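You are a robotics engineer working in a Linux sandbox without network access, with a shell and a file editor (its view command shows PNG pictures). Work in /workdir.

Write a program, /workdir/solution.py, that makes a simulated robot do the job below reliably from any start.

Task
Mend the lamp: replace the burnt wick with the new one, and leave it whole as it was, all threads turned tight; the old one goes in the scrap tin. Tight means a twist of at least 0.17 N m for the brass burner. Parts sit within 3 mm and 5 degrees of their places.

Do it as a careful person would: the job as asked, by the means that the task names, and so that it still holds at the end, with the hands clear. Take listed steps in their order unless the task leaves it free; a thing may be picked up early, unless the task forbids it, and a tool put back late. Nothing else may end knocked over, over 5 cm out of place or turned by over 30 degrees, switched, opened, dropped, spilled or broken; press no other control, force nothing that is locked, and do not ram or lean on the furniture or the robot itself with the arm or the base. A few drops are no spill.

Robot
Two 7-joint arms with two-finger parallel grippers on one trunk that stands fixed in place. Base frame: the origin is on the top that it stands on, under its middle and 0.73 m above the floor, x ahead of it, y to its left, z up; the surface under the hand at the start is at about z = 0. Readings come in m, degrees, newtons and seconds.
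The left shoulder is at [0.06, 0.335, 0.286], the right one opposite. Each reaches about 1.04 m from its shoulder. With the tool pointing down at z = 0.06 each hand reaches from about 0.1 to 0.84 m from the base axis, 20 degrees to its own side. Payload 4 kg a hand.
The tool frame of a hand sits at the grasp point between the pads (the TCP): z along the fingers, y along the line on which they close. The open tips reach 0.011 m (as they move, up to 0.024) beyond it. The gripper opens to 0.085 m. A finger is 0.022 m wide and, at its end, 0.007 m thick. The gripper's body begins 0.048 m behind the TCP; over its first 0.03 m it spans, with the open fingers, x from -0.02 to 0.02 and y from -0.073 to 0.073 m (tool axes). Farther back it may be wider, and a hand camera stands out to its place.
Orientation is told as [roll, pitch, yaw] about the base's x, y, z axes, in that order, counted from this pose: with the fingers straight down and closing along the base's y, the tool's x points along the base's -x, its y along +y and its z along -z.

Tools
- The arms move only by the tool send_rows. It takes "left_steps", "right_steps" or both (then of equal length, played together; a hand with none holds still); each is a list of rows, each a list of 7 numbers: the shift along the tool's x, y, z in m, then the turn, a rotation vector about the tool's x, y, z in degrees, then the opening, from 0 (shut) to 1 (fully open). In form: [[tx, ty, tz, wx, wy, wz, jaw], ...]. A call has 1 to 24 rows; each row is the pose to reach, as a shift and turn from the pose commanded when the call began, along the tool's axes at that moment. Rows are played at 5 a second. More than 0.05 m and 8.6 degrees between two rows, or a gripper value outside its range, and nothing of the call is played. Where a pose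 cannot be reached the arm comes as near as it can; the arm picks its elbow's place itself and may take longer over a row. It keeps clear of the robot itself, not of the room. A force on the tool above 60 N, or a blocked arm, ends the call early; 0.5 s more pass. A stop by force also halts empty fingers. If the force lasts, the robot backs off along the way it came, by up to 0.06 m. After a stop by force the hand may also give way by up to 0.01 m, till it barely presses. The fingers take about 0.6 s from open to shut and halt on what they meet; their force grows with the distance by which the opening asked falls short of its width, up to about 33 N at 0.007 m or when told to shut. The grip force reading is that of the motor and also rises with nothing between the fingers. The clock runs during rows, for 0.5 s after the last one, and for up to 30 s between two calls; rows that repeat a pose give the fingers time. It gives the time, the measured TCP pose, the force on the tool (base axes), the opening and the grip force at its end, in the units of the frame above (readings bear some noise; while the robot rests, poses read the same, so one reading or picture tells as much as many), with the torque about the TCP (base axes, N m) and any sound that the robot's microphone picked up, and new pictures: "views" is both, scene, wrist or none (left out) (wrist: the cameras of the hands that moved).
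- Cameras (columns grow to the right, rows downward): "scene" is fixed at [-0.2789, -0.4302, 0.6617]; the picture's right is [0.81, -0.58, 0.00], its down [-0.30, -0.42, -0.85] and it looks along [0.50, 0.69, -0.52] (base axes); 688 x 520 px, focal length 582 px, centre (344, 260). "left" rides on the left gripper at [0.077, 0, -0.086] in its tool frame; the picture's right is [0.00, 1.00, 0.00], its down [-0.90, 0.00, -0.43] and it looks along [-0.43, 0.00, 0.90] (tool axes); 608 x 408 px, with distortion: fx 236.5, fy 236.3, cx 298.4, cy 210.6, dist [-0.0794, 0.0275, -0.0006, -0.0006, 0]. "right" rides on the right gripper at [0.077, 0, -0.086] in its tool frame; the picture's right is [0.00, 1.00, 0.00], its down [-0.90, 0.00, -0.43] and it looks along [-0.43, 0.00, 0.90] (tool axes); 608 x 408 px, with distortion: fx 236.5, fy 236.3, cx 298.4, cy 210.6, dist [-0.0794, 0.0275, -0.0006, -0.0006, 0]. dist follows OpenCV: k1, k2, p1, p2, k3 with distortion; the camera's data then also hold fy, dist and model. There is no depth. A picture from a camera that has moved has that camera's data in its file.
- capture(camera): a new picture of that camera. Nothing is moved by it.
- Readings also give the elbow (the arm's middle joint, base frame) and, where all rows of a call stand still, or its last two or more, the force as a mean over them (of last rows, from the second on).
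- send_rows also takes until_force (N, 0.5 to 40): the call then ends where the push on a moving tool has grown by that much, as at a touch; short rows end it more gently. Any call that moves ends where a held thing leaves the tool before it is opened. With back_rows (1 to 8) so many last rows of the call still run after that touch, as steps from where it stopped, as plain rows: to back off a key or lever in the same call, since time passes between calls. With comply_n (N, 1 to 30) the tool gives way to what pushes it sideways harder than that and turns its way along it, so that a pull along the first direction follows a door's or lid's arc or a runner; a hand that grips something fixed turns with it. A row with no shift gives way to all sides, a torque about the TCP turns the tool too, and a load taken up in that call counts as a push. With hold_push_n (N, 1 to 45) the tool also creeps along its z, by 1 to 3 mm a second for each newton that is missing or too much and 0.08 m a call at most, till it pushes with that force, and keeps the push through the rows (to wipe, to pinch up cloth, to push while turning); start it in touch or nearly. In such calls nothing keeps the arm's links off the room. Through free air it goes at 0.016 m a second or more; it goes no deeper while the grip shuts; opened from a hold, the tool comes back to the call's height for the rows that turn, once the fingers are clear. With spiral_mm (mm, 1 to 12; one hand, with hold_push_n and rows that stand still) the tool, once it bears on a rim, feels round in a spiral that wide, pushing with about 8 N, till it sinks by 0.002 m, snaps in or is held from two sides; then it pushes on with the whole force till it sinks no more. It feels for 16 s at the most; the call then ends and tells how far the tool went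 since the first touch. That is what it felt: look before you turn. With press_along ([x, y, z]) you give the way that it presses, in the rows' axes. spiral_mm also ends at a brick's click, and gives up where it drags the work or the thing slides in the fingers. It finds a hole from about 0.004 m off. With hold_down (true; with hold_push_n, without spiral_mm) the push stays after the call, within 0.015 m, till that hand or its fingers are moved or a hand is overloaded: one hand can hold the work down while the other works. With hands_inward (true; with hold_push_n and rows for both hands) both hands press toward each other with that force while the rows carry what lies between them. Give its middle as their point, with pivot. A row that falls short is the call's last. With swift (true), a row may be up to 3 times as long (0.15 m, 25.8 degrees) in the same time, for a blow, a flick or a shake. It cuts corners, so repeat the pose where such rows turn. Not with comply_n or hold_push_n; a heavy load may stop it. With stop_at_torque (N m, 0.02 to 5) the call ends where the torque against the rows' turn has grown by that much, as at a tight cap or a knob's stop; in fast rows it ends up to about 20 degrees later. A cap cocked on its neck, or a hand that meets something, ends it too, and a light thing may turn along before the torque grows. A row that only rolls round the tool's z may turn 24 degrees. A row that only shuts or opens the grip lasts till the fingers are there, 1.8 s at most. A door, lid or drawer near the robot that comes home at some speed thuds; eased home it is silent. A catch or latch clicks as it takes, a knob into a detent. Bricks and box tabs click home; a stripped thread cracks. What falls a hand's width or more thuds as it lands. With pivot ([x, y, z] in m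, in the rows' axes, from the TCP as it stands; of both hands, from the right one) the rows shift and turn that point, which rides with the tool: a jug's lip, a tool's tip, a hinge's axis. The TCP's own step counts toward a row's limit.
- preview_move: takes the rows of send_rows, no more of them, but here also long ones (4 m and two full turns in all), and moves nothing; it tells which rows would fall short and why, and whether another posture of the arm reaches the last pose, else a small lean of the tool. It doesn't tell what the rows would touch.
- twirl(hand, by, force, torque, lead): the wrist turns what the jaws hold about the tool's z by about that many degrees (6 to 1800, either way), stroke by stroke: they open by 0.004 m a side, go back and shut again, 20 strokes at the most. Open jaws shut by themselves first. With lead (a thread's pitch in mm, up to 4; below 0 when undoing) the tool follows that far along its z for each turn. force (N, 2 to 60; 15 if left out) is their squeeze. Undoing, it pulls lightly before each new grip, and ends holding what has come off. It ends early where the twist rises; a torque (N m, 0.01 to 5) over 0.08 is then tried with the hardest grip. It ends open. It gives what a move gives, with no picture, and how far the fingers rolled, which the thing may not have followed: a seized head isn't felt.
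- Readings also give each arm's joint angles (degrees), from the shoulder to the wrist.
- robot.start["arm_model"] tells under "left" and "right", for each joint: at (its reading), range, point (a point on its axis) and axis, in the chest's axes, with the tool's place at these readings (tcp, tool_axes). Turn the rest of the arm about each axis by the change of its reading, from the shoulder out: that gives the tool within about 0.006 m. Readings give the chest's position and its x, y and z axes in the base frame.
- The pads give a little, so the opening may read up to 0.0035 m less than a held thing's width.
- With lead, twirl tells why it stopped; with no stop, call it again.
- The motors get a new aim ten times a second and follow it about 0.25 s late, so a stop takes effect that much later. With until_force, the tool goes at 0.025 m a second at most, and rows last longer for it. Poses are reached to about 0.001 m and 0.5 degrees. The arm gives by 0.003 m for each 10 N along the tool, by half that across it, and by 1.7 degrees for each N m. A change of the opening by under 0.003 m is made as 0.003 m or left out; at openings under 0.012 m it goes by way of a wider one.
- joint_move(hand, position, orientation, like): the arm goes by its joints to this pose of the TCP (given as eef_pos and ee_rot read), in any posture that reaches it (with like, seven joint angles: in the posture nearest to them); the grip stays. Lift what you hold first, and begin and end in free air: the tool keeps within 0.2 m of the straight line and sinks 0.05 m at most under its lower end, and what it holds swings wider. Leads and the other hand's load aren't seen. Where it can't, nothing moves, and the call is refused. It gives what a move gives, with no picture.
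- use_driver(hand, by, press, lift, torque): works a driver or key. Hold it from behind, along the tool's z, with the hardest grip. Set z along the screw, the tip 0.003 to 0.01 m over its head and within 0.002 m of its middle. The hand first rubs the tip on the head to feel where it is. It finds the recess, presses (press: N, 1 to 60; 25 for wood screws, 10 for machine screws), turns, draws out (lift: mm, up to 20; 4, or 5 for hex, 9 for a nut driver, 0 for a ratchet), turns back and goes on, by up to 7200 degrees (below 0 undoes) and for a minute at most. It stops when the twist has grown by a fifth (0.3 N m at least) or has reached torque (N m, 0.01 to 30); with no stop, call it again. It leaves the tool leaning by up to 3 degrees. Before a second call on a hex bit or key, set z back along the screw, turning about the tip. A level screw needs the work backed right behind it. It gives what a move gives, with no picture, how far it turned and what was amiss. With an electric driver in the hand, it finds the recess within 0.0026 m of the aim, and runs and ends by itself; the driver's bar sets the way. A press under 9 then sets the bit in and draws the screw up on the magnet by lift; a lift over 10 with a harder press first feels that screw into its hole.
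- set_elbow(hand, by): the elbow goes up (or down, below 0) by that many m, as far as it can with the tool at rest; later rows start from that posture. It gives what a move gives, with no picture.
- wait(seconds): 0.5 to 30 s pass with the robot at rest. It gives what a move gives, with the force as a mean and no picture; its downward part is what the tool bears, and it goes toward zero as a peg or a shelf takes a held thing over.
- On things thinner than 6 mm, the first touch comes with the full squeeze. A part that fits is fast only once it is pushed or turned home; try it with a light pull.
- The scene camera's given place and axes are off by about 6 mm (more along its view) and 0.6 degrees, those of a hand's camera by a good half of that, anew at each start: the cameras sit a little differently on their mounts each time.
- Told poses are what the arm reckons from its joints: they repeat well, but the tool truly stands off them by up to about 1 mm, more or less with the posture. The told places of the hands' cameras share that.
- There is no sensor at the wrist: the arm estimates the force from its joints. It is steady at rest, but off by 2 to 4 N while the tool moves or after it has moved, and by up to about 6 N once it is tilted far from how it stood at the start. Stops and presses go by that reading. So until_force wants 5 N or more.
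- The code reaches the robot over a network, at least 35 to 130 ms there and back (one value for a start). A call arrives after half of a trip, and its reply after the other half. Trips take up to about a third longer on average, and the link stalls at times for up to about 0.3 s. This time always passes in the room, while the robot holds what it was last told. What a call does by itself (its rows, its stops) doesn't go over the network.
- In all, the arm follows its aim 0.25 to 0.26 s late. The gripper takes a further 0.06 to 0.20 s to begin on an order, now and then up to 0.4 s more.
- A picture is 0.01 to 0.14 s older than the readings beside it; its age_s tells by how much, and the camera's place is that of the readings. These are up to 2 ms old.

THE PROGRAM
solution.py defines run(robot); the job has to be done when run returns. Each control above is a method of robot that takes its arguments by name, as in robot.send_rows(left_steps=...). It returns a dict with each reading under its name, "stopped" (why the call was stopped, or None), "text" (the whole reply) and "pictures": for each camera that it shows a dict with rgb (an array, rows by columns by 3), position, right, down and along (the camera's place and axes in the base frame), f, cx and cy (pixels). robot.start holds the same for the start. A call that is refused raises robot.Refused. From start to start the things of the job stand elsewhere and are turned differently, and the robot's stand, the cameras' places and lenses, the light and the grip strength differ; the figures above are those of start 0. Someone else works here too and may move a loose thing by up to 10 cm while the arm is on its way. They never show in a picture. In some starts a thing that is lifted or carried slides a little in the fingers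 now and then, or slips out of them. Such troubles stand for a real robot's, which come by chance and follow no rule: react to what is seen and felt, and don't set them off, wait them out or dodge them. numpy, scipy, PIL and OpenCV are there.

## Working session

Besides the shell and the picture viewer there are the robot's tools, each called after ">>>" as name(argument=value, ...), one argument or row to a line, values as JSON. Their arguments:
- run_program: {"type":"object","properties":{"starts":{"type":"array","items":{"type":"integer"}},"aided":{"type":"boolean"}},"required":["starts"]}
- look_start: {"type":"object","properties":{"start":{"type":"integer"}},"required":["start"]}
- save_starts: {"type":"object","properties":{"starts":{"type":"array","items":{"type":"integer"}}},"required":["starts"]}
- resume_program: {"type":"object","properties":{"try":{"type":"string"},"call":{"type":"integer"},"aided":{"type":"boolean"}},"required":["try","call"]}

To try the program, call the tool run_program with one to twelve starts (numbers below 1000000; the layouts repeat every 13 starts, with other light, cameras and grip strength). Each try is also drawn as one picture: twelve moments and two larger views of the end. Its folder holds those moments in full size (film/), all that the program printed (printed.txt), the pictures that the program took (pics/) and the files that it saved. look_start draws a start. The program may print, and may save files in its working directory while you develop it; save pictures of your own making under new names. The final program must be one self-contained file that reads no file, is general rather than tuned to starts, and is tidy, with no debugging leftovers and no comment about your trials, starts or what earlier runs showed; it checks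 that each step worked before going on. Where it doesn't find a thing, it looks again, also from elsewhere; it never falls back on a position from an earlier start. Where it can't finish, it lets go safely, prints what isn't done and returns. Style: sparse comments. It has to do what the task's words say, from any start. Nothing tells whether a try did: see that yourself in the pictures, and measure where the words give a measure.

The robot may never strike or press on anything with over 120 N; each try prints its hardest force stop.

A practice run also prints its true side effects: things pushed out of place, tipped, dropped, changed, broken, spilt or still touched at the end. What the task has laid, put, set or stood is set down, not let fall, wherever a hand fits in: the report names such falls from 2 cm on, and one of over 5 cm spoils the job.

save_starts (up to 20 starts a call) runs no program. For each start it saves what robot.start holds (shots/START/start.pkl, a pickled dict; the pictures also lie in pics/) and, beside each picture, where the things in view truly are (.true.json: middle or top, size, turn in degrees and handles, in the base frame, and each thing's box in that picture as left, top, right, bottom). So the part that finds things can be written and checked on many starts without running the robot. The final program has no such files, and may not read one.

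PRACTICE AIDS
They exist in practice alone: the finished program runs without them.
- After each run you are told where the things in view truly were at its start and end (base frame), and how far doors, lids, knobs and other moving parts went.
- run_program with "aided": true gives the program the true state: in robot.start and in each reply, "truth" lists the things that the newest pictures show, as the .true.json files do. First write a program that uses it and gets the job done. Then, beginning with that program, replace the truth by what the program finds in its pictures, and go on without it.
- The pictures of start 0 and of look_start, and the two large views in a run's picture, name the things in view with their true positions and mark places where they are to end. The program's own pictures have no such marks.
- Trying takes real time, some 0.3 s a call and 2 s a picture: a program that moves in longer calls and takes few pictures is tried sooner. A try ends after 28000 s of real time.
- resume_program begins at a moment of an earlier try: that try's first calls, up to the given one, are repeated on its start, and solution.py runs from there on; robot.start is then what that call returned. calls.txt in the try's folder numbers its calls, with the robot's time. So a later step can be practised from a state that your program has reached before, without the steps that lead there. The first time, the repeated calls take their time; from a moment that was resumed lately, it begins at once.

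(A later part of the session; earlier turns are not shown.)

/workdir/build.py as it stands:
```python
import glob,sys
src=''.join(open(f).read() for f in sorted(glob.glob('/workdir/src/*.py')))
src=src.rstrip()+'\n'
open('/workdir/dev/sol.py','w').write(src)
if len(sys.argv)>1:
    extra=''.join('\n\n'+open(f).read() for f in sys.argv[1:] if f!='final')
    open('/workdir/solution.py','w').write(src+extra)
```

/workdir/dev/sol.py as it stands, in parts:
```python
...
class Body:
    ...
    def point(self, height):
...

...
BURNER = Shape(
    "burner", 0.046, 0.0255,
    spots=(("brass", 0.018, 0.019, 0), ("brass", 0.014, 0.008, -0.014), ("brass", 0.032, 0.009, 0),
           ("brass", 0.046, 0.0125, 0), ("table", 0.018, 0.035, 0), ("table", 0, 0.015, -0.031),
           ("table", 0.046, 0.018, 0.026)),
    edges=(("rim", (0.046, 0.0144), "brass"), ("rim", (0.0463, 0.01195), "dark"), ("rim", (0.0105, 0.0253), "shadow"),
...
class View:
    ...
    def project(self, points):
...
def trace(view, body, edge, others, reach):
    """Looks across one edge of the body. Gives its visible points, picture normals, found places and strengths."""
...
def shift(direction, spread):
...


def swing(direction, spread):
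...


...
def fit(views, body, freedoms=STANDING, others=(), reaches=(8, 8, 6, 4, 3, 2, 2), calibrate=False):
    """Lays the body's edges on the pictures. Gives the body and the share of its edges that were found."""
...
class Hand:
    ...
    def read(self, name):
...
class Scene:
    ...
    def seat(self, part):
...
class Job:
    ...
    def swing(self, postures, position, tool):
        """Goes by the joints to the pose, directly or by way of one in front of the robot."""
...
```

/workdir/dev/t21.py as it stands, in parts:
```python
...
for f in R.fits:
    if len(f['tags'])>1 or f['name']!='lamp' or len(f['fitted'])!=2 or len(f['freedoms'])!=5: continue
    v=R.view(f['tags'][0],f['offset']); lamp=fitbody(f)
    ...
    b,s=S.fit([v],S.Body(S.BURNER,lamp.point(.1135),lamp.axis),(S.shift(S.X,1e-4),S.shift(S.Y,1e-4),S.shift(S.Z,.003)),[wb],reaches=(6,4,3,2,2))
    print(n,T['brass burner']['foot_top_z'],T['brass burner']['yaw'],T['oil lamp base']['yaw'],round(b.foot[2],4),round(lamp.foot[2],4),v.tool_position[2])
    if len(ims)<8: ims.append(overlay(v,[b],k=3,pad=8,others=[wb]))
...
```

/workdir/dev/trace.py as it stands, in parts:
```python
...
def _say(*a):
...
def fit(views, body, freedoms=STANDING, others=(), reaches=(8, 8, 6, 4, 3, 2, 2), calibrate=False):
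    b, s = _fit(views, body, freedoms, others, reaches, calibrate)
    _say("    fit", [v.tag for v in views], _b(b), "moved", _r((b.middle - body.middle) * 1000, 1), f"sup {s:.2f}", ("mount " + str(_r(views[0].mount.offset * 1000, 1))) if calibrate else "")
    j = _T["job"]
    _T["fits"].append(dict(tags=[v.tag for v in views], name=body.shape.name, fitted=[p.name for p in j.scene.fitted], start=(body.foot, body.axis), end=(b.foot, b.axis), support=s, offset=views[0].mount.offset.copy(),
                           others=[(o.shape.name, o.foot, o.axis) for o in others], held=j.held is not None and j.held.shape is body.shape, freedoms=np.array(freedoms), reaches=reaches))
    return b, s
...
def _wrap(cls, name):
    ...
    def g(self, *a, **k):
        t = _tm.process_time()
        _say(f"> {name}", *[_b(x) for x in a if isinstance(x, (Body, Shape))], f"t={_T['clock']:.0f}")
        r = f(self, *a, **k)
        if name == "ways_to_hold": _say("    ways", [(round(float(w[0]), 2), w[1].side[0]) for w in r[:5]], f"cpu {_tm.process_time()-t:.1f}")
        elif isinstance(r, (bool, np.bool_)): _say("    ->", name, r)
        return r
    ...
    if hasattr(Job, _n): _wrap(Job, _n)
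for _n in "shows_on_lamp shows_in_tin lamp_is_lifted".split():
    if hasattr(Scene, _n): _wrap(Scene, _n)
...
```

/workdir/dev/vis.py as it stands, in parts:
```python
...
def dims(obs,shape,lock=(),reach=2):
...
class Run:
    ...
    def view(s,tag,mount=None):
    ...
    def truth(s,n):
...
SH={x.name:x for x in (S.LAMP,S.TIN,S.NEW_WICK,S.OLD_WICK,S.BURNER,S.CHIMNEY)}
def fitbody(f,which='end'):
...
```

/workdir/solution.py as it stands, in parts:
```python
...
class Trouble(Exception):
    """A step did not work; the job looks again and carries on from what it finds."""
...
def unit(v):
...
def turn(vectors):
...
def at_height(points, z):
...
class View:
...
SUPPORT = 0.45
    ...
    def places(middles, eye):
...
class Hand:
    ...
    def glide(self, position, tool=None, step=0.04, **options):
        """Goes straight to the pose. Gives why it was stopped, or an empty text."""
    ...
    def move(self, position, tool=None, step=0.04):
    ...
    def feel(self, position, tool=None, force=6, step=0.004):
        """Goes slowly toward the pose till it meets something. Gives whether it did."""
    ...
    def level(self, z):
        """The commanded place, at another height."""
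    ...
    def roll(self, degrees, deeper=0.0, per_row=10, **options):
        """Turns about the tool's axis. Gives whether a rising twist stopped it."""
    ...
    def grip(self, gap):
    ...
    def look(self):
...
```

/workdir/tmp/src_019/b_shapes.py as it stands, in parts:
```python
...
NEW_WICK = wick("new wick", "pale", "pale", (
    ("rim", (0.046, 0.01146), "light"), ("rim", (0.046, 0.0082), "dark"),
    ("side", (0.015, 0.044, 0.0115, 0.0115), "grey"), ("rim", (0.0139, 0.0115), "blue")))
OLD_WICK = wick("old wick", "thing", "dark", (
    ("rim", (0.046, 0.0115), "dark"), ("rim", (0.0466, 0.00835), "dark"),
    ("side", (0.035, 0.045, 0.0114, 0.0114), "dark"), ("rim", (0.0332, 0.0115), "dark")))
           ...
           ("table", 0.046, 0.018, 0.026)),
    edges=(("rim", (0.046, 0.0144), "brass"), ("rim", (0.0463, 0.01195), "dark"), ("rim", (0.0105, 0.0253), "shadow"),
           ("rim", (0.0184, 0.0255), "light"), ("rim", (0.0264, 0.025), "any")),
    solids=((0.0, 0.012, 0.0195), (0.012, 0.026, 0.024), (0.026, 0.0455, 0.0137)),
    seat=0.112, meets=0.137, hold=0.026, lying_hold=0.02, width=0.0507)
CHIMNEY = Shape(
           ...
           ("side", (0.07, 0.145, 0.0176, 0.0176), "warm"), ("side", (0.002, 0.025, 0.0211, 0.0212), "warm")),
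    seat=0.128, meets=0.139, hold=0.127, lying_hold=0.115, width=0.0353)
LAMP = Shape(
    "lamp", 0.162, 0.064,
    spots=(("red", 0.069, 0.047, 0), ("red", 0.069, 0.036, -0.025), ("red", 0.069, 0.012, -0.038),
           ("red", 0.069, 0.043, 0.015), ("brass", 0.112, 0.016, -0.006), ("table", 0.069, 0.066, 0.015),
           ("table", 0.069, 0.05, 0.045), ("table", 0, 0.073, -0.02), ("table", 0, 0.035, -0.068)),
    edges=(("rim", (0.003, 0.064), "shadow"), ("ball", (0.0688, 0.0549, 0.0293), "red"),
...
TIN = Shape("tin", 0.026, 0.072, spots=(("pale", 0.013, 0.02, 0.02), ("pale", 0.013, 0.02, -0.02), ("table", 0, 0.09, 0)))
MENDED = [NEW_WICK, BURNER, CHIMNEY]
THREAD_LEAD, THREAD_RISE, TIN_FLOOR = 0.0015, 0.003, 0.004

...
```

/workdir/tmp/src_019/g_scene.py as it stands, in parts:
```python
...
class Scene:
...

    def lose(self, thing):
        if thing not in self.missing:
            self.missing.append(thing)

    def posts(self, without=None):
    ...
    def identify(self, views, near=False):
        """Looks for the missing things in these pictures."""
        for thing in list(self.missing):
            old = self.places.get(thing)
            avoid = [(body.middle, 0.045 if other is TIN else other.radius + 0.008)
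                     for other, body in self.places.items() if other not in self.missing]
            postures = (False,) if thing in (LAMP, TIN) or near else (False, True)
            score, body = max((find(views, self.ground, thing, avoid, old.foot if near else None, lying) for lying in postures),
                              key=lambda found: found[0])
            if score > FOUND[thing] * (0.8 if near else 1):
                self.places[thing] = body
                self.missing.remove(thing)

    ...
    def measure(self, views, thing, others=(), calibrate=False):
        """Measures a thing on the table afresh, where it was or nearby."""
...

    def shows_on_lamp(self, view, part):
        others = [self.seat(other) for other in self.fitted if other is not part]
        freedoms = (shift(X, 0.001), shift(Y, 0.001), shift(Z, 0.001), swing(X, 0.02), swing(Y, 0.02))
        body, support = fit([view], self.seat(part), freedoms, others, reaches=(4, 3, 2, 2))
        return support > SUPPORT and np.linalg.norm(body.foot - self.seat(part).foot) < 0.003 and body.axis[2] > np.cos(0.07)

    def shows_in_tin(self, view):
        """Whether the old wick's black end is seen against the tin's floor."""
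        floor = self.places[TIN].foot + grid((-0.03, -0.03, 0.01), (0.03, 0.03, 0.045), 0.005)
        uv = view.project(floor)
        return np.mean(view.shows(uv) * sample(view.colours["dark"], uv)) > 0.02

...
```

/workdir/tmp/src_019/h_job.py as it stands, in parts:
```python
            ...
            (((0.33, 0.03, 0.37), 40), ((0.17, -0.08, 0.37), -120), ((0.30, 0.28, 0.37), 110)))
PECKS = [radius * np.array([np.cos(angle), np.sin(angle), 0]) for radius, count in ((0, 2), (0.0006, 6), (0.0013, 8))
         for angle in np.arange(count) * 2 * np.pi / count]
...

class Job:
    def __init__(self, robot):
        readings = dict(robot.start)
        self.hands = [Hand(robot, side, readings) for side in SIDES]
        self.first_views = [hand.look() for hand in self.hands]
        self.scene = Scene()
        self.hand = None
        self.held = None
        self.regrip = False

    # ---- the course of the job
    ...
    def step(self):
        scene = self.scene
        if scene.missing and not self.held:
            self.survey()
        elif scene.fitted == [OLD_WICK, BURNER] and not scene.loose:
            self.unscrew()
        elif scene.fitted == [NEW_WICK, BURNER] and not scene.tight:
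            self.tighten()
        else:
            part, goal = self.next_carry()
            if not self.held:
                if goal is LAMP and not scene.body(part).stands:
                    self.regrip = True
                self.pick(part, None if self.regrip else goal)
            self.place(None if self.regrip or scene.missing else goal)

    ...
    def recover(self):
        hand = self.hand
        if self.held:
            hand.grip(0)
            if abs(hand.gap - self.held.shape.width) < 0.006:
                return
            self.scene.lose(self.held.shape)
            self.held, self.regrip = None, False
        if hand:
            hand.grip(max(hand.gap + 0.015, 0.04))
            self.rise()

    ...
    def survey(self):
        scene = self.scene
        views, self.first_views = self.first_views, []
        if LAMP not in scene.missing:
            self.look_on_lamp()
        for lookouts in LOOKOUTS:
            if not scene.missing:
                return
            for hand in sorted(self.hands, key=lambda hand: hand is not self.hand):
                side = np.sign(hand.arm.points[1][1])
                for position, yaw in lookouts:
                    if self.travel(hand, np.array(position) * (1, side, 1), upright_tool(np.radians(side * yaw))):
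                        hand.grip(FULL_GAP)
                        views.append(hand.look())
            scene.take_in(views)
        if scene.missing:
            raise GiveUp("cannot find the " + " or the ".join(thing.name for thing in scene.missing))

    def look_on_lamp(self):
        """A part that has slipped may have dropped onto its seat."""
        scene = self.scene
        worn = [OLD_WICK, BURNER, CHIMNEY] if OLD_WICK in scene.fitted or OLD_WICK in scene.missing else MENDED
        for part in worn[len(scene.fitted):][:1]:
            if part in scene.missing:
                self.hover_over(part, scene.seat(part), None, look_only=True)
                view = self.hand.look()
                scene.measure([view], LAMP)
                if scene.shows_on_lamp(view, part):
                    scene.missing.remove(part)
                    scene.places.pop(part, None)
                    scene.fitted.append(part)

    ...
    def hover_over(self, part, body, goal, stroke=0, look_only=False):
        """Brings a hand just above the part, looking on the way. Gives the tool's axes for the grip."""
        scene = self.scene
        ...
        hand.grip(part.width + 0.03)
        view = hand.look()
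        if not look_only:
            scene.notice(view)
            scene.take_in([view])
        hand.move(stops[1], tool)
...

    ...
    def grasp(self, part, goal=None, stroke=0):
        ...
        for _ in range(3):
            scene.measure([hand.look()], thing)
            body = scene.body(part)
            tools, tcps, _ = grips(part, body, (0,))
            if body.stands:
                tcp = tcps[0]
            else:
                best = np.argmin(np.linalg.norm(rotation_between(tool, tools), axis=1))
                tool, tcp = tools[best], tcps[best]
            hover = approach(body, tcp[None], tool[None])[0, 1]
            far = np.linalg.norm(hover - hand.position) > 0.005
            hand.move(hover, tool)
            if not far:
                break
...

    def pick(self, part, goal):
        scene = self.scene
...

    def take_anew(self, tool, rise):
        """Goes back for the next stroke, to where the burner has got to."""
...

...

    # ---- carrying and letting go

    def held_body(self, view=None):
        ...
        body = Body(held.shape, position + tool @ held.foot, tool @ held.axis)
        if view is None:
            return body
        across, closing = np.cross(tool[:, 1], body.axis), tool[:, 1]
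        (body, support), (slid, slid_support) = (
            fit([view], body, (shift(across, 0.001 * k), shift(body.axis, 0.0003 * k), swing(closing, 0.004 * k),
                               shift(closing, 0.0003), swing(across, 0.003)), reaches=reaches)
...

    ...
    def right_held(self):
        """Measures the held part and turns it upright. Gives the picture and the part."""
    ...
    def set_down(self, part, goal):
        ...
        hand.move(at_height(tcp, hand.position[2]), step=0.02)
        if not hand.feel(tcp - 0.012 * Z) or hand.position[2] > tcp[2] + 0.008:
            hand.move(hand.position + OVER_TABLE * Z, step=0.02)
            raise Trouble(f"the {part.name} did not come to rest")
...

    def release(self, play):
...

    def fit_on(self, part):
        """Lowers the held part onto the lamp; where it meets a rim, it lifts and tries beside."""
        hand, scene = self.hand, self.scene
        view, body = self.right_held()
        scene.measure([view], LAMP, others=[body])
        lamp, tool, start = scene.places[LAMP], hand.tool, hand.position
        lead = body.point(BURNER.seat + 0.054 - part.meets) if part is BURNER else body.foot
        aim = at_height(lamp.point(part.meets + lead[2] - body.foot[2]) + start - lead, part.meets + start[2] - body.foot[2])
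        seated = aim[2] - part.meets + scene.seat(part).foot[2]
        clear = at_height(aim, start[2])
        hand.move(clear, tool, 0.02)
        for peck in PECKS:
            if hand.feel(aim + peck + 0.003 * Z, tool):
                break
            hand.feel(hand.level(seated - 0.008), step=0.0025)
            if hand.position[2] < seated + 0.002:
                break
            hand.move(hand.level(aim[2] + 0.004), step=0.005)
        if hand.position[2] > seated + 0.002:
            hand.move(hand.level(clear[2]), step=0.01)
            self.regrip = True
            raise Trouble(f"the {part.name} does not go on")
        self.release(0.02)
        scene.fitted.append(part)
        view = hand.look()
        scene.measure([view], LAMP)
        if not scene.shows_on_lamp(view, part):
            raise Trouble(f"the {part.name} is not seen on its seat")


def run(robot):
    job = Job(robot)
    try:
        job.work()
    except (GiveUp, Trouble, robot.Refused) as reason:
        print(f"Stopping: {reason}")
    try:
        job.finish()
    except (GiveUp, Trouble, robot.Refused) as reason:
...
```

View /workdir/tmp/a.png

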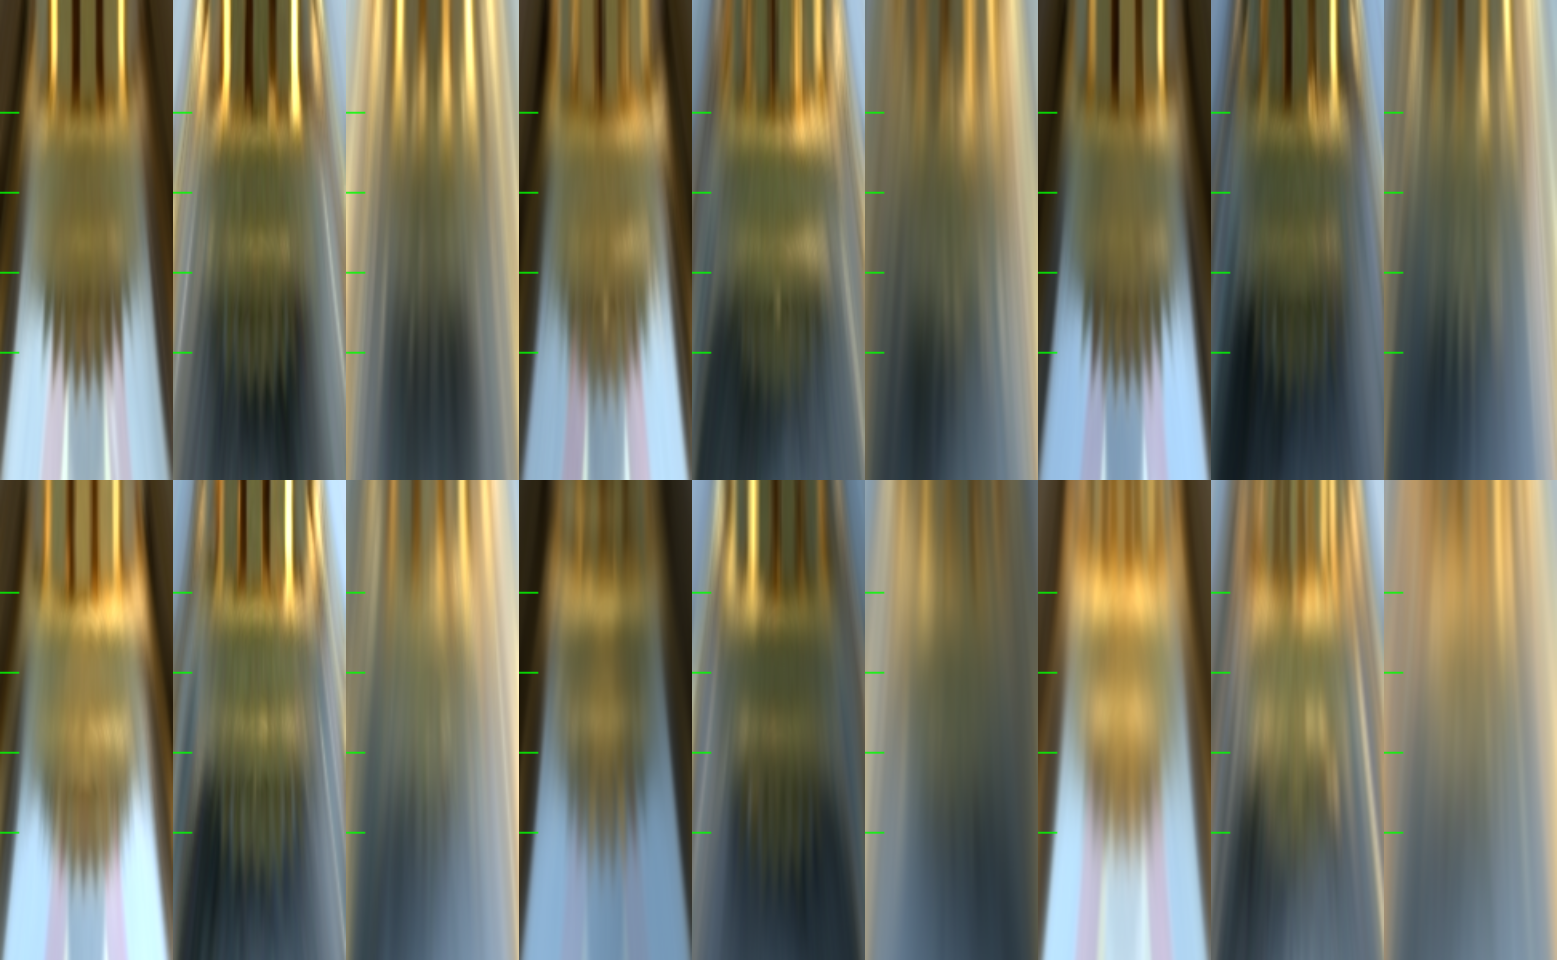

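```bash
cd /workdir && cat > dev/t23.py <<'E'
from vis import *
import sys
cand=S.replace(S.BURNER,edges=(*S.BURNER.edges[:2],("rim",(.0229,.0255),"light"),("rim",(.0150,.0255),"brass"),("rim",(0.0,.0195),"brass"),("rim",(.0178,.0255),"dark"),
  ("rim",(.0338,.025),"light"),("side",(.028,.043,.0138,.0138),"any"),("rim",(.044,.0142),"light")),solids=((0.0, 0.016, 0.0185), (0.016, 0.024, 0.0243), (0.024, 0.0455, 0.013)))
G={}
for r in sys.argv[1:]:
    R=Run(r)
    for f in R.fits:
        if len(f['tags'])>1: continue
        if f['name']=='burner' and f['support']>.55 and f['reaches'][0]!=16 and f['end'][0][2]<.1 or f['name']=='burner' and f['held'] and f['support']>.55 and f['reaches'][0]!=16:
            v=R.view(f['tags'][0],f['offset']); b=fitbody(f)
            b,_=S.fit([v],S.replace(b,shape=S.replace(S.BURNER,edges=S.BURNER.edges[:2])),S.ON_TABLE,reaches=(3,2,2))
            k='held' if f['held'] else 'far' if v.tool_position[2]>.05 else 'near'
            G.setdefault(k,[]).append((v,b,[]))
        elif f['name']=='lamp' and len(f['fitted'])==2 and len(f['freedoms'])==5:
            v=R.view(f['tags'][0],f['offset']); lamp=fitbody(f); n=int(f['tags'][0].split('_')[0]); z=R.truth(n)['brass burner']['foot_top_z'][0]
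            if z not in(.112,.115): continue
            wb=S.Body(SH[f['fitted'][0]],lamp.point(.12),lamp.axis)
            G.setdefault('seat'+('far' if v.tool_position[2]>.17 else 'near'),[]).append((v,S.Body(cand,lamp.point(.1122 if z==.112 else .1148),lamp.axis),[wb]))
G['all']=sum(G.values(),[])
sh=cand
for _ in range(3): sh,out=dims(G['all'],sh)
for o in out: print(o)
for k,obs in G.items():
    row=np.zeros((len(sh.edges),3))
    for v,b,oth in obs:
        b=S.replace(b,shape=sh)
        for i,e in enumerate(sh.edges):
            P,n,fo,s=S.trace(v,b,e,oth,2); d=fo-np.sum(v.project(P)*n,-1); ok=(s>2.5)&(np.abs(d)<1); row[i]+=(len(P),ok.sum(),d[ok].sum())
    print(k,len(obs),' '.join(f"{x[0]/len(obs):.0f}:{x[1]/max(x[0],1):.2f}({x[2]/max(x[1],1):+.1f})" for x in row))
E
python3 dev/t23.py 019_start{1,2,5,7,9,12}
```

```text
(('rim', (0.04597, 0.01436), 'brass'), 5934, 0.45, 0.52)
(('rim', (0.04629, 0.01195), 'dark'), 5408, 0.73, 0.19)
(('rim', (0.02276, 0.02546), 'light'), 4784, 0.51, 0.44)
(('rim', (0.01546, 0.02576), 'brass'), 3525, 0.38, 0.61)
(('rim', (-0.00056, 0.01857), 'brass'), 1830, 0.26, 0.81)
(('rim', (0.01759, 0.02547), 'dark'), 3618, 0.38, 0.65)
(('rim', (0.03412, 0.02452), 'light'), 5334, 0.45, 0.48)
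(('side', (0.028, 0.043, 0.01437, 0.01406), 'any'), 3288, 0.55, 0.57)
(('rim', (0.04566, 0.01426), 'light'), 5878, 0.57, 0.52)
seatfar 37 45:0.28(+0.3) 36:0.58(+0.3) 42:0.63(+0.1) 33:0.41(-0.1) 7:0.86(-0.3) 34:0.34(+0.1) 48:0.60(+0.1) 24:0.81(+0.1) 45:0.75(+0.1)
seatnear 42 35:0.50(+0.0) 31:0.56(+0.2) 37:0.52(+0.0) 27:0.41(-0.0) 17:0.17(-0.2) 27:0.67(+0.0) 39:0.45(-0.1) 24:0.68(+0.1) 35:0.62(+0.0)
held 32 48:0.76(-0.0) 48:0.97(-0.1) 20:0.66(-0.1) 15:0.71(-0.0) 16:0.23(+0.0) 15:0.53(-0.3) 23:0.47(+0.0) 24:0.67(+0.1) 48:0.58(+0.2)
far 17 48:0.65(+0.1) 48:0.99(-0.1) 41:0.62(+0.0) 29:0.48(+0.1) 8:0.81(-0.4) 30:0.20(-0.0) 48:0.60(+0.2) 24:0.83(+0.0) 48:0.97(-0.0)
near 9 48:0.85(-0.0) 48:1.00(-0.0) 37:0.53(-0.1) 27:0.63(+0.2) 16:0.29(-0.1) 27:0.65(-0.2) 41:0.53(-0.1) 24:0.63(+0.2) 48:0.61(+0.2)
all 137 43:0.55(+0.1) 39:0.78(+0.0) 35:0.59(+0.0) 26:0.47(-0.0) 13:0.35(-0.2) 26:0.47(-0.0) 39:0.53(+0.0) 24:0.73(+0.1) 43:0.70(+0.1)
```

```bash
cd /workdir && python3 - <<'E'
import re
p='src/b_shapes.py'; s=open(p).read()
a=s.index('    edges=(("rim", (0.046, 0.0144), "brass")'); b=s.index('    seat=0.112')
s=s[:a]+'''    edges=(("rim", (0.0457, 0.01426), "light"), ("rim", (0.0463, 0.01195), "dark"), ("rim", (0.0341, 0.0245), "light"),
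           ("side", (0.028, 0.043, 0.0143, 0.0141), "any"), ("rim", (0.0228, 0.0255), "light"),
           ("rim", (0.0155, 0.0257), "brass")),
    solids=((0.0, 0.016, 0.0185), (0.016, 0.0225, 0.0243), (0.0225, 0.0452, 0.0133)),
'''+s[b:]
open(p,'w').write(s)
E
python3 build.py && cat > dev/t20.py <<'E'
from vis import *
import sys
for r in sys.argv[1:]:
    R=Run(r); out={}
    for f in R.fits:
        if len(f['tags'])>1 or f['name']!='lamp' or len(f['freedoms'])!=5 or not f['fitted'] or f['others']: continue
        v=R.view(f['tags'][0],f['offset']); lamp=fitbody(f)
        w=SH[f['fitted'][0]]; wb=S.Body(w,lamp.point(.12),lamp.axis)
        if len(f['fitted'])==3: continue
        res=[S.fit([v],S.Body(S.BURNER,lamp.point(z),lamp.axis),(S.shift(S.X,1e-4),S.shift(S.Y,1e-4),S.shift(S.Z,.002)),[wb],reaches=(3,2,2)) for z in (.112,.1135,.115)]
        b,s=max(res,key=lambda x:x[1])
        key=w.name[:3]+(' absent' if len(f['fitted'])==1 else '')+(' far' if v.tool_position[2]>.17 else '')
        out.setdefault(key,[]).append(f"{(b.foot[2]-lamp.foot[2]-.112)*1000:.1f}/{s:.2f}".replace('0.','.'))
    for k,o in out.items(): print(r[-7:],k,' '.join(o))
E
python3 dev/t20.py 019_start{1,2,5,7,9,12}
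```

```text
_start1 old far .4/.70 2.9/.70
_start1 old .1/.56 .6/.57 1.1/.61 1.6/.55 2.1/.58 2.6/.57 3.1/.58 2.8/.64
_start1 old absent far .2/.17
_start1 old absent 1.8/.15
_start1 new absent far -.6/.21
_start1 new far 2.9/.79 3.2/.79 .4/.66
_start1 new 2.6/.60 2.1/.62 1.6/.66 1.2/.64 .8/.60 .3/.61 -.2/.64
_start2 old far -.0/.67 3.2/.66
_start2 old .1/.59 .6/.59 1.0/.64 1.6/.60 2.1/.59 2.6/.59 2.8/.58 3.1/.59
_start2 old absent far 2.7/.21
_start2 old absent .8/.18
_start2 new absent far 3.4/.13 .4/.19
_start2 new far 2.4/.72 2.2/.73 -.0/.68
_start2 new 2.4/.53 1.8/.58 1.4/.57 .9/.60 .6/.57 .0/.57 -.4/.60
_start5 old far -.0/.66 2.9/.64
_start5 old .1/.53 .6/.53 1.1/.55 1.7/.56 2.2/.54 2.6/.60 2.9/.56 3.0/.59
_start5 old absent far .2/.16
_start5 old absent 1.8/.13
_start5 new absent far 3.1/.20
_start5 new far 2.9/.74 2.5/.65 .2/.75
_start5 new 2.4/.61 2.0/.62 1.5/.60 1.1/.65 .7/.61 .3/.60 -.2/.61
_start7 old far .0/.65 2.4/.65
_start7 old .1/.57 .1/.61 1.1/.55 1.7/.55 2.0/.58 2.7/.54 2.9/.60 2.8/.59
_start7 old absent far -.3/.19
_start7 old absent 2.8/.12
_start7 new absent far .2/.22
_start7 new far 2.9/.74 3.1/.70 -.1/.70
_start7 new 2.8/.57 2.4/.59 1.9/.58 1.4/.64 .9/.60 .4/.61 .1/.58
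_start9 old far -.3/.68 3.3/.61
_start9 old .0/.58 .5/.59 1.1/.59 1.6/.60 2.1/.61 2.6/.58 2.9/.64 3.5/.53
_start9 old absent far 3.1/.16
_start9 old absent -.5/.12
_start9 new absent far 3.4/.16
_start9 new far 1.5/.41 2.5/.66 -1.6/.44
_start9 new 2.6/.53 2.3/.52 1.6/.52 1.3/.53 .6/.50 .2/.51 -.3/.51
start12 old far -1.2/.58 2.8/.72
start12 old .2/.54 .5/.50 1.0/.49 1.5/.49 1.9/.46 2.5/.48 3.0/.51 2.7/.57
start12 old absent far .3/.19
start12 old absent 2.5/.11
start12 new absent far .1/.21
start12 new far 1.5/.44 2.1/.67 -.0/.73
start12 new 2.4/.55 1.7/.59 1.2/.52 1.0/.55 .3/.54 -.2/.53 -.8/.55
```

```bash
cd /workdir
cat > dev/t24.py <<'E'
from vis import *
import sys
# support of a part on its seat: present / absent
out={}
for r in sys.argv[1:]:
    R=Run(r)
    for f in R.fits:
        if len(f['tags'])>1 or f['name']!='lamp' or len(f['freedoms'])!=5 or f['others']: continue
        v=R.view(f['tags'][0],f['offset']); lamp=fitbody(f)
        if v.tool_position[2]<.17: continue
        fit=[SH[x] for x in f['fitted']]; seat=lambda p:S.Body(p,lamp.point(p.seat),lamp.axis)
        tests=[(p,'absent',fit) for p in ([S.NEW_WICK,S.OLD_WICK],[],[S.CHIMNEY],[])[len(fit)]]+[(p,'present',fit[:-1]) for p in fit[-1:] if p is not S.BURNER]
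        if len(fit)==1: tests.append((S.NEW_WICK if fit[0] is S.OLD_WICK else S.OLD_WICK,'other',[]))
        for p,k,oth in tests:
            b,s=S.fit([v],seat(p),(S.shift(S.X,.001),S.shift(S.Y,.001),S.shift(S.Z,.001),S.swing(S.X,.02),S.swing(S.Y,.02)),[seat(o) for o in oth],reaches=(4,3,2,2))
            out.setdefault((p.name,k),[]).append(f"{s:.2f}/{np.linalg.norm(b.foot-seat(p).foot)*1000:.1f}/{np.degrees(np.arccos(b.axis[2])):.1f}".replace('0.','.'))
for k in sorted(out): print(k,' '.join(out[k][:14]))
E
python3 dev/t24.py 019_start{1,2,5,7,9,12}
```

```text
('chimney', 'absent') .19/.8/.4 .31/.5/.2 .28/.7/.4 .34/.5/.2 .40/.2/.2 .25/.7/.3 .25/.7/.3 .22/.2/.1 .22/.5/.2 .17/.1/.1 .19/.3/.1 .38/.9/.5 .15/.6/.4 .28/.2/.2
('chimney', 'present') .72/.1/.0 .76/.1/.1 .79/.2/.1 .67/.1/.3 .78/.2/.1 .69/.4/.2 .74/.1/.1 .73/.3/.1 .75/.3/.1 .72/.1/.2 .75/.2/.1 .62/.1/.1 .76/.1/.0 .78/.2/.1
('new wick', 'other') .46/.4/.1 .31/.4/.2 .26/.4/.2 .35/.2/.3 .40/.4/.0 .32/.3/.2
('new wick', 'present') .68/.2/.2 .66/.5/.5 .66/.2/.3 .73/.3/.3 .68/.3/.1 .67/.4/.2 .67/.3/.1
('old wick', 'other') .34/.4/.2 .32/.4/.2 .36/.3/.1 .37/.3/.3 .33/.3/.4 .30/.3/.2 .30/.3/.3
('old wick', 'present') .67/.1/.2 .58/.1/.2 .62/.1/.1 .65/.2/.1 .65/.3/.1 .62/.2/.2
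```

```bash
cd /workdir && python3 - <<'E'
def sub(p,a,b,end=None):
    s=open(p).read()
    if end is None:
        assert s.count(a)==1,(p,a,s.count(a)); s=s.replace(a,b)
    else:
        i=s.index(a); j=s.index(end,i); s=s[:i]+b+s[j:]
    open(p,'w').write(s)
B,G,H='src/b_shapes.py','src/g_scene.py','src/h_job.py'
sub(B,'meets=0.137','meets=0.154'); sub(B,'meets=0.139','meets=0.146')
sub(B,'THREAD_LEAD, THREAD_RISE, TIN_FLOOR = 0.0015, 0.003, 0.004','THREAD_RISE, TIN_FLOOR = 0.003, 0.004')

sub(G,'''            old = self.places.get(thing)
''','''            old = self.places.get(thing)
            if near and old is None:
                continue
''')
sub(G,'    def shows_on_lamp','''    def on_seat(self, view, part):
        """Where the part sits on the lamp, or None if it is not seen there."""
        others = [self.seat(other) for other in self.fitted if other is not part]
        freedoms = (shift(X, 0.001), shift(Y, 0.001), shift(Z, 0.0005), swing(X, 0.02), swing(Y, 0.02))
        body, support = fit([view], self.seat(part), freedoms, others, reaches=(4, 3, 2, 2))
        placed = np.linalg.norm(body.foot - self.seat(part).foot) < 0.003 and body.axis[2] > np.cos(0.07)
        return body if placed and support > (0.33 if part is BURNER else SUPPORT) else None

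    def burner_rise(self, view):
        """How far the burner stands above the end of its thread."""
        lamp, freedoms = self.places[LAMP], (shift(X, 0.0001), shift(Y, 0.0001), shift(Z, 0.002))
        starts = [Body(BURNER, lamp.point(BURNER.seat + rise), lamp.axis) for rise in np.arange(7) * 0.0015]
        body, _ = max((fit([view], start, freedoms, [self.seat(self.fitted[0])], reaches=(3, 2, 2)) for start in starts),
                      key=lambda found: found[1])
        return max(body.foot[2] - starts[0].foot[2], 0.0)

''','    def shows_in_tin')
sub(G,'''    def lose(self, thing):
''','''    def lose(self, thing):
        if thing in self.fitted:
            self.fitted.remove(thing)
''')

sub(H,'PECKS = [','''PECKS = [[0 * X, *(turn(angle * Z) @ X * radius for angle in np.arange(count) * 4 * np.pi / count)]
         for radius, count in ((0.0005, 3), (0.0009, 5), (0.0015, 7))]
COST_LIMIT, STROKE = 0.9, 120
''','\n\nclass Job')
sub(H,'''            self.tighten()
''','''            if not self.tighten():
                self.unscrew()
                self.pick(BURNER, LAMP)
''')
sub(H,'''            if abs(hand.gap - self.held.shape.width) < 0.006:
                return
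''','''            if hand.gap > 0.012:
                self.regrip |= abs(hand.gap - self.held.shape.width) > 0.003
                return
''')
sub(H,'''            self.look_on_lamp()
''','''            self.look_on_lamp()
        if OLD_WICK in scene.missing and TIN not in scene.missing:
            self.hover_over(OLD_WICK, Body(OLD_WICK, scene.places[TIN].foot, Z), None, look_only=True)
            if scene.shows_in_tin(self.hand.look()):
                scene.missing.remove(OLD_WICK)
                scene.places.pop(OLD_WICK, None)
                scene.scrapped = True
''')
sub(H,'if scene.shows_on_lamp(view, part):\n                    scene.missing','if scene.on_seat(view, part):\n                    scene.missing')
sub(H,'''        scene.measure([hand.look()], thing)
        if np.linalg.norm(scene.body(part).middle''','''        scene.measure([hand.look()], thing)
        if np.linalg.norm(scene.body(part).middle - body.middle) > 0.003:
            raise Trouble(f"the {part.name} is not between the fingers")
        body, position, tool = scene.body(part), hand.position, hand.tool
        hand.grip(0)
        if abs(hand.gap - part.width) > 0.002:
            if thing is LAMP and not scene.on_seat(view, part):
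                scene.lose(part)
            raise Trouble(f"a bad grip on the {part.name}")
        return Body(part, (body.foot - position) @ tool * (X + Z), unit((Z if body.stands else body.axis) @ tool * (X + Z)))

''','    def pick(')
sub(H,'''            scene.measure([hand.look()], thing)
            body = scene.body(part)
''','''            view = hand.look()
            scene.measure([view], thing)
            body = scene.body(part)
''')
sub(H,'    def take_anew','''    def take_anew(self, tool):
        """Goes back for the next stroke, to where the burner has got to. Gives how high it stands on its thread."""
        hand, scene = self.hand, self.scene
        hand.glide(hand.aim[0], tool)
        view = hand.look()
        scene.measure([view], LAMP)
        rise = scene.burner_rise(view)
        hand.move(scene.places[LAMP].point(BURNER.seat + BURNER.hold + rise))
        hand.grip(0)
        if abs(hand.gap - BURNER.width) > 0.003:
            raise Trouble("a bad grip on the burner")
        return rise

    def unscrew(self):
        """Each stroke bears down a little, so that the lamp does not turn along."""
        self.grasp(BURNER, stroke=-STROKE)
        hand, tool, self.scene.tight = self.hand, self.hand.aim[1], False
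        for count in range(12):
            rise = self.take_anew(tool) if count else 0.0
            hand.roll(-STROKE, 0.001 if count else 0.0018)
            hand.grip(BURNER.width + 0.018)
            if count >= 6 and rise > 0.0023:
                break
        self.scene.loose = True

    def tighten(self):
        """Gives whether the burner went home. The twist is read as what the wrist loses when the fingers open."""
        self.grasp(BURNER, stroke=STROKE)
        hand, tool, self.scene.loose = self.hand, self.hand.aim[1], False
        lowest, twist = THREAD_RISE, 0.0
        for count in range(14):
            if count:
                lowest = min(lowest, self.take_anew(tool))
            firm = twist > 0.2
            if firm or hand.roll(STROKE - 10, 0.0017, per_row=6 if lowest > 0.001 else 4.8, stop_at_torque=0.3):
                hand.roll(8, 0.0017 if firm else 0.001, per_row=2)
            twist = hand.read("moment")[2]
            hand.grip(BURNER.width + 0.018)
            twist -= hand.read("moment")[2]
            if twist > (0.2 if firm else 0.3):
                self.scene.tight = lowest < 0.0013
                break
        return self.scene.tight

''','    # ---- carrying and letting go')
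sub(H,'''        if view is None:
            return body
''','''        if view is None:
            return body
        if hand.gap < 0.012:
            raise Trouble(f"the {held.shape.name} has slipped out")
''')
sub(H,'''        if not hand.feel(tcp - 0.012 * Z) or hand.position[2] > tcp[2] + 0.008:
''','''        touched = hand.feel(tcp + 0.005 * Z) or hand.feel(tcp - 0.012 * Z, step=GENTLE)
        if not touched or hand.position[2] > tcp[2] + 0.008:
''')
sub(H,'COST_LIMIT, STROKE = 0.9, 120','COST_LIMIT, STROKE, GENTLE = 0.9, 120, 0.0012')
sub(H,'    def fit_on','''    def fit_on(self, part):
        """Lowers the held part onto the lamp; where it meets a rim, it lifts and tries beside, then looks again."""
        hand, scene = self.hand, self.scene
        lookout = hand.aim[0]
        for pecks in PECKS:
            view, body = self.right_held()
            scene.measure([view], LAMP, others=[body])
            seat, tool, start = scene.seat(part), hand.tool, hand.position
            wick = scene.on_seat(view, NEW_WICK) if part is BURNER else None
            entry = at_height(wick.top if wick else scene.places[LAMP].point(part.meets), part.meets) + start - body.foot
            home = seat.foot + start - body.foot
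            way = (home - entry) / (entry[2] - home[2])
            hand.move(at_height(entry, start[2]), tool, 0.02)
            above = entry[2] + 0.004
            for peck in pecks:
                hand.feel(home + peck - way * (above - home[2]), tool)
                hand.feel(home + peck + way * 0.008, tool, step=GENTLE)
                if hand.position[2] < home[2] + 0.002:
                    return self.leave_on(part)
                above = hand.position[2] + 0.004
                hand.move(hand.level(above), step=0.005)
            hand.move(hand.level(start[2]), step=0.005)
            hand.move(at_height(lookout, start[2]), step=0.02)
        self.regrip = True
        raise Trouble(f"the {part.name} does not go on")

    def leave_on(self, part):
        scene = self.scene
        scene.fitted.append(part)
        self.release(0.02)
        view = self.hand.look()
        scene.measure([view], LAMP)
        if not scene.on_seat(view, part):
            scene.lose(part)
            raise Trouble(f"the {part.name} is not seen on its seat")


''','def run(robot)')
sub('dev/trace.py','"shows_on_lamp shows_in_tin lamp_is_lifted"','"on_seat burner_rise shows_in_tin lamp_is_lifted"')
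sub('dev/trace.py','''        elif isinstance(r, (bool, np.bool_)): _say("    ->", name, r)''','''        elif isinstance(r, (bool, np.bool_, float)) or name == "on_seat": _say("    ->", name, round(r, 4) if isinstance(r, float) else bool(r))''')
sub('dev/trace.py','''    _say("    fit", [v.tag''','''    if reaches != (3, 2, 2): _say("    fit", [v.tag''')
E
python3 build.py dev/trace.py && python3 -c "
import ast;ast.parse(open('/workdir/solution.py').read())" && python3 -m pyflakes solution.py 2>/dev/null | head
```

```text
(no output)
```

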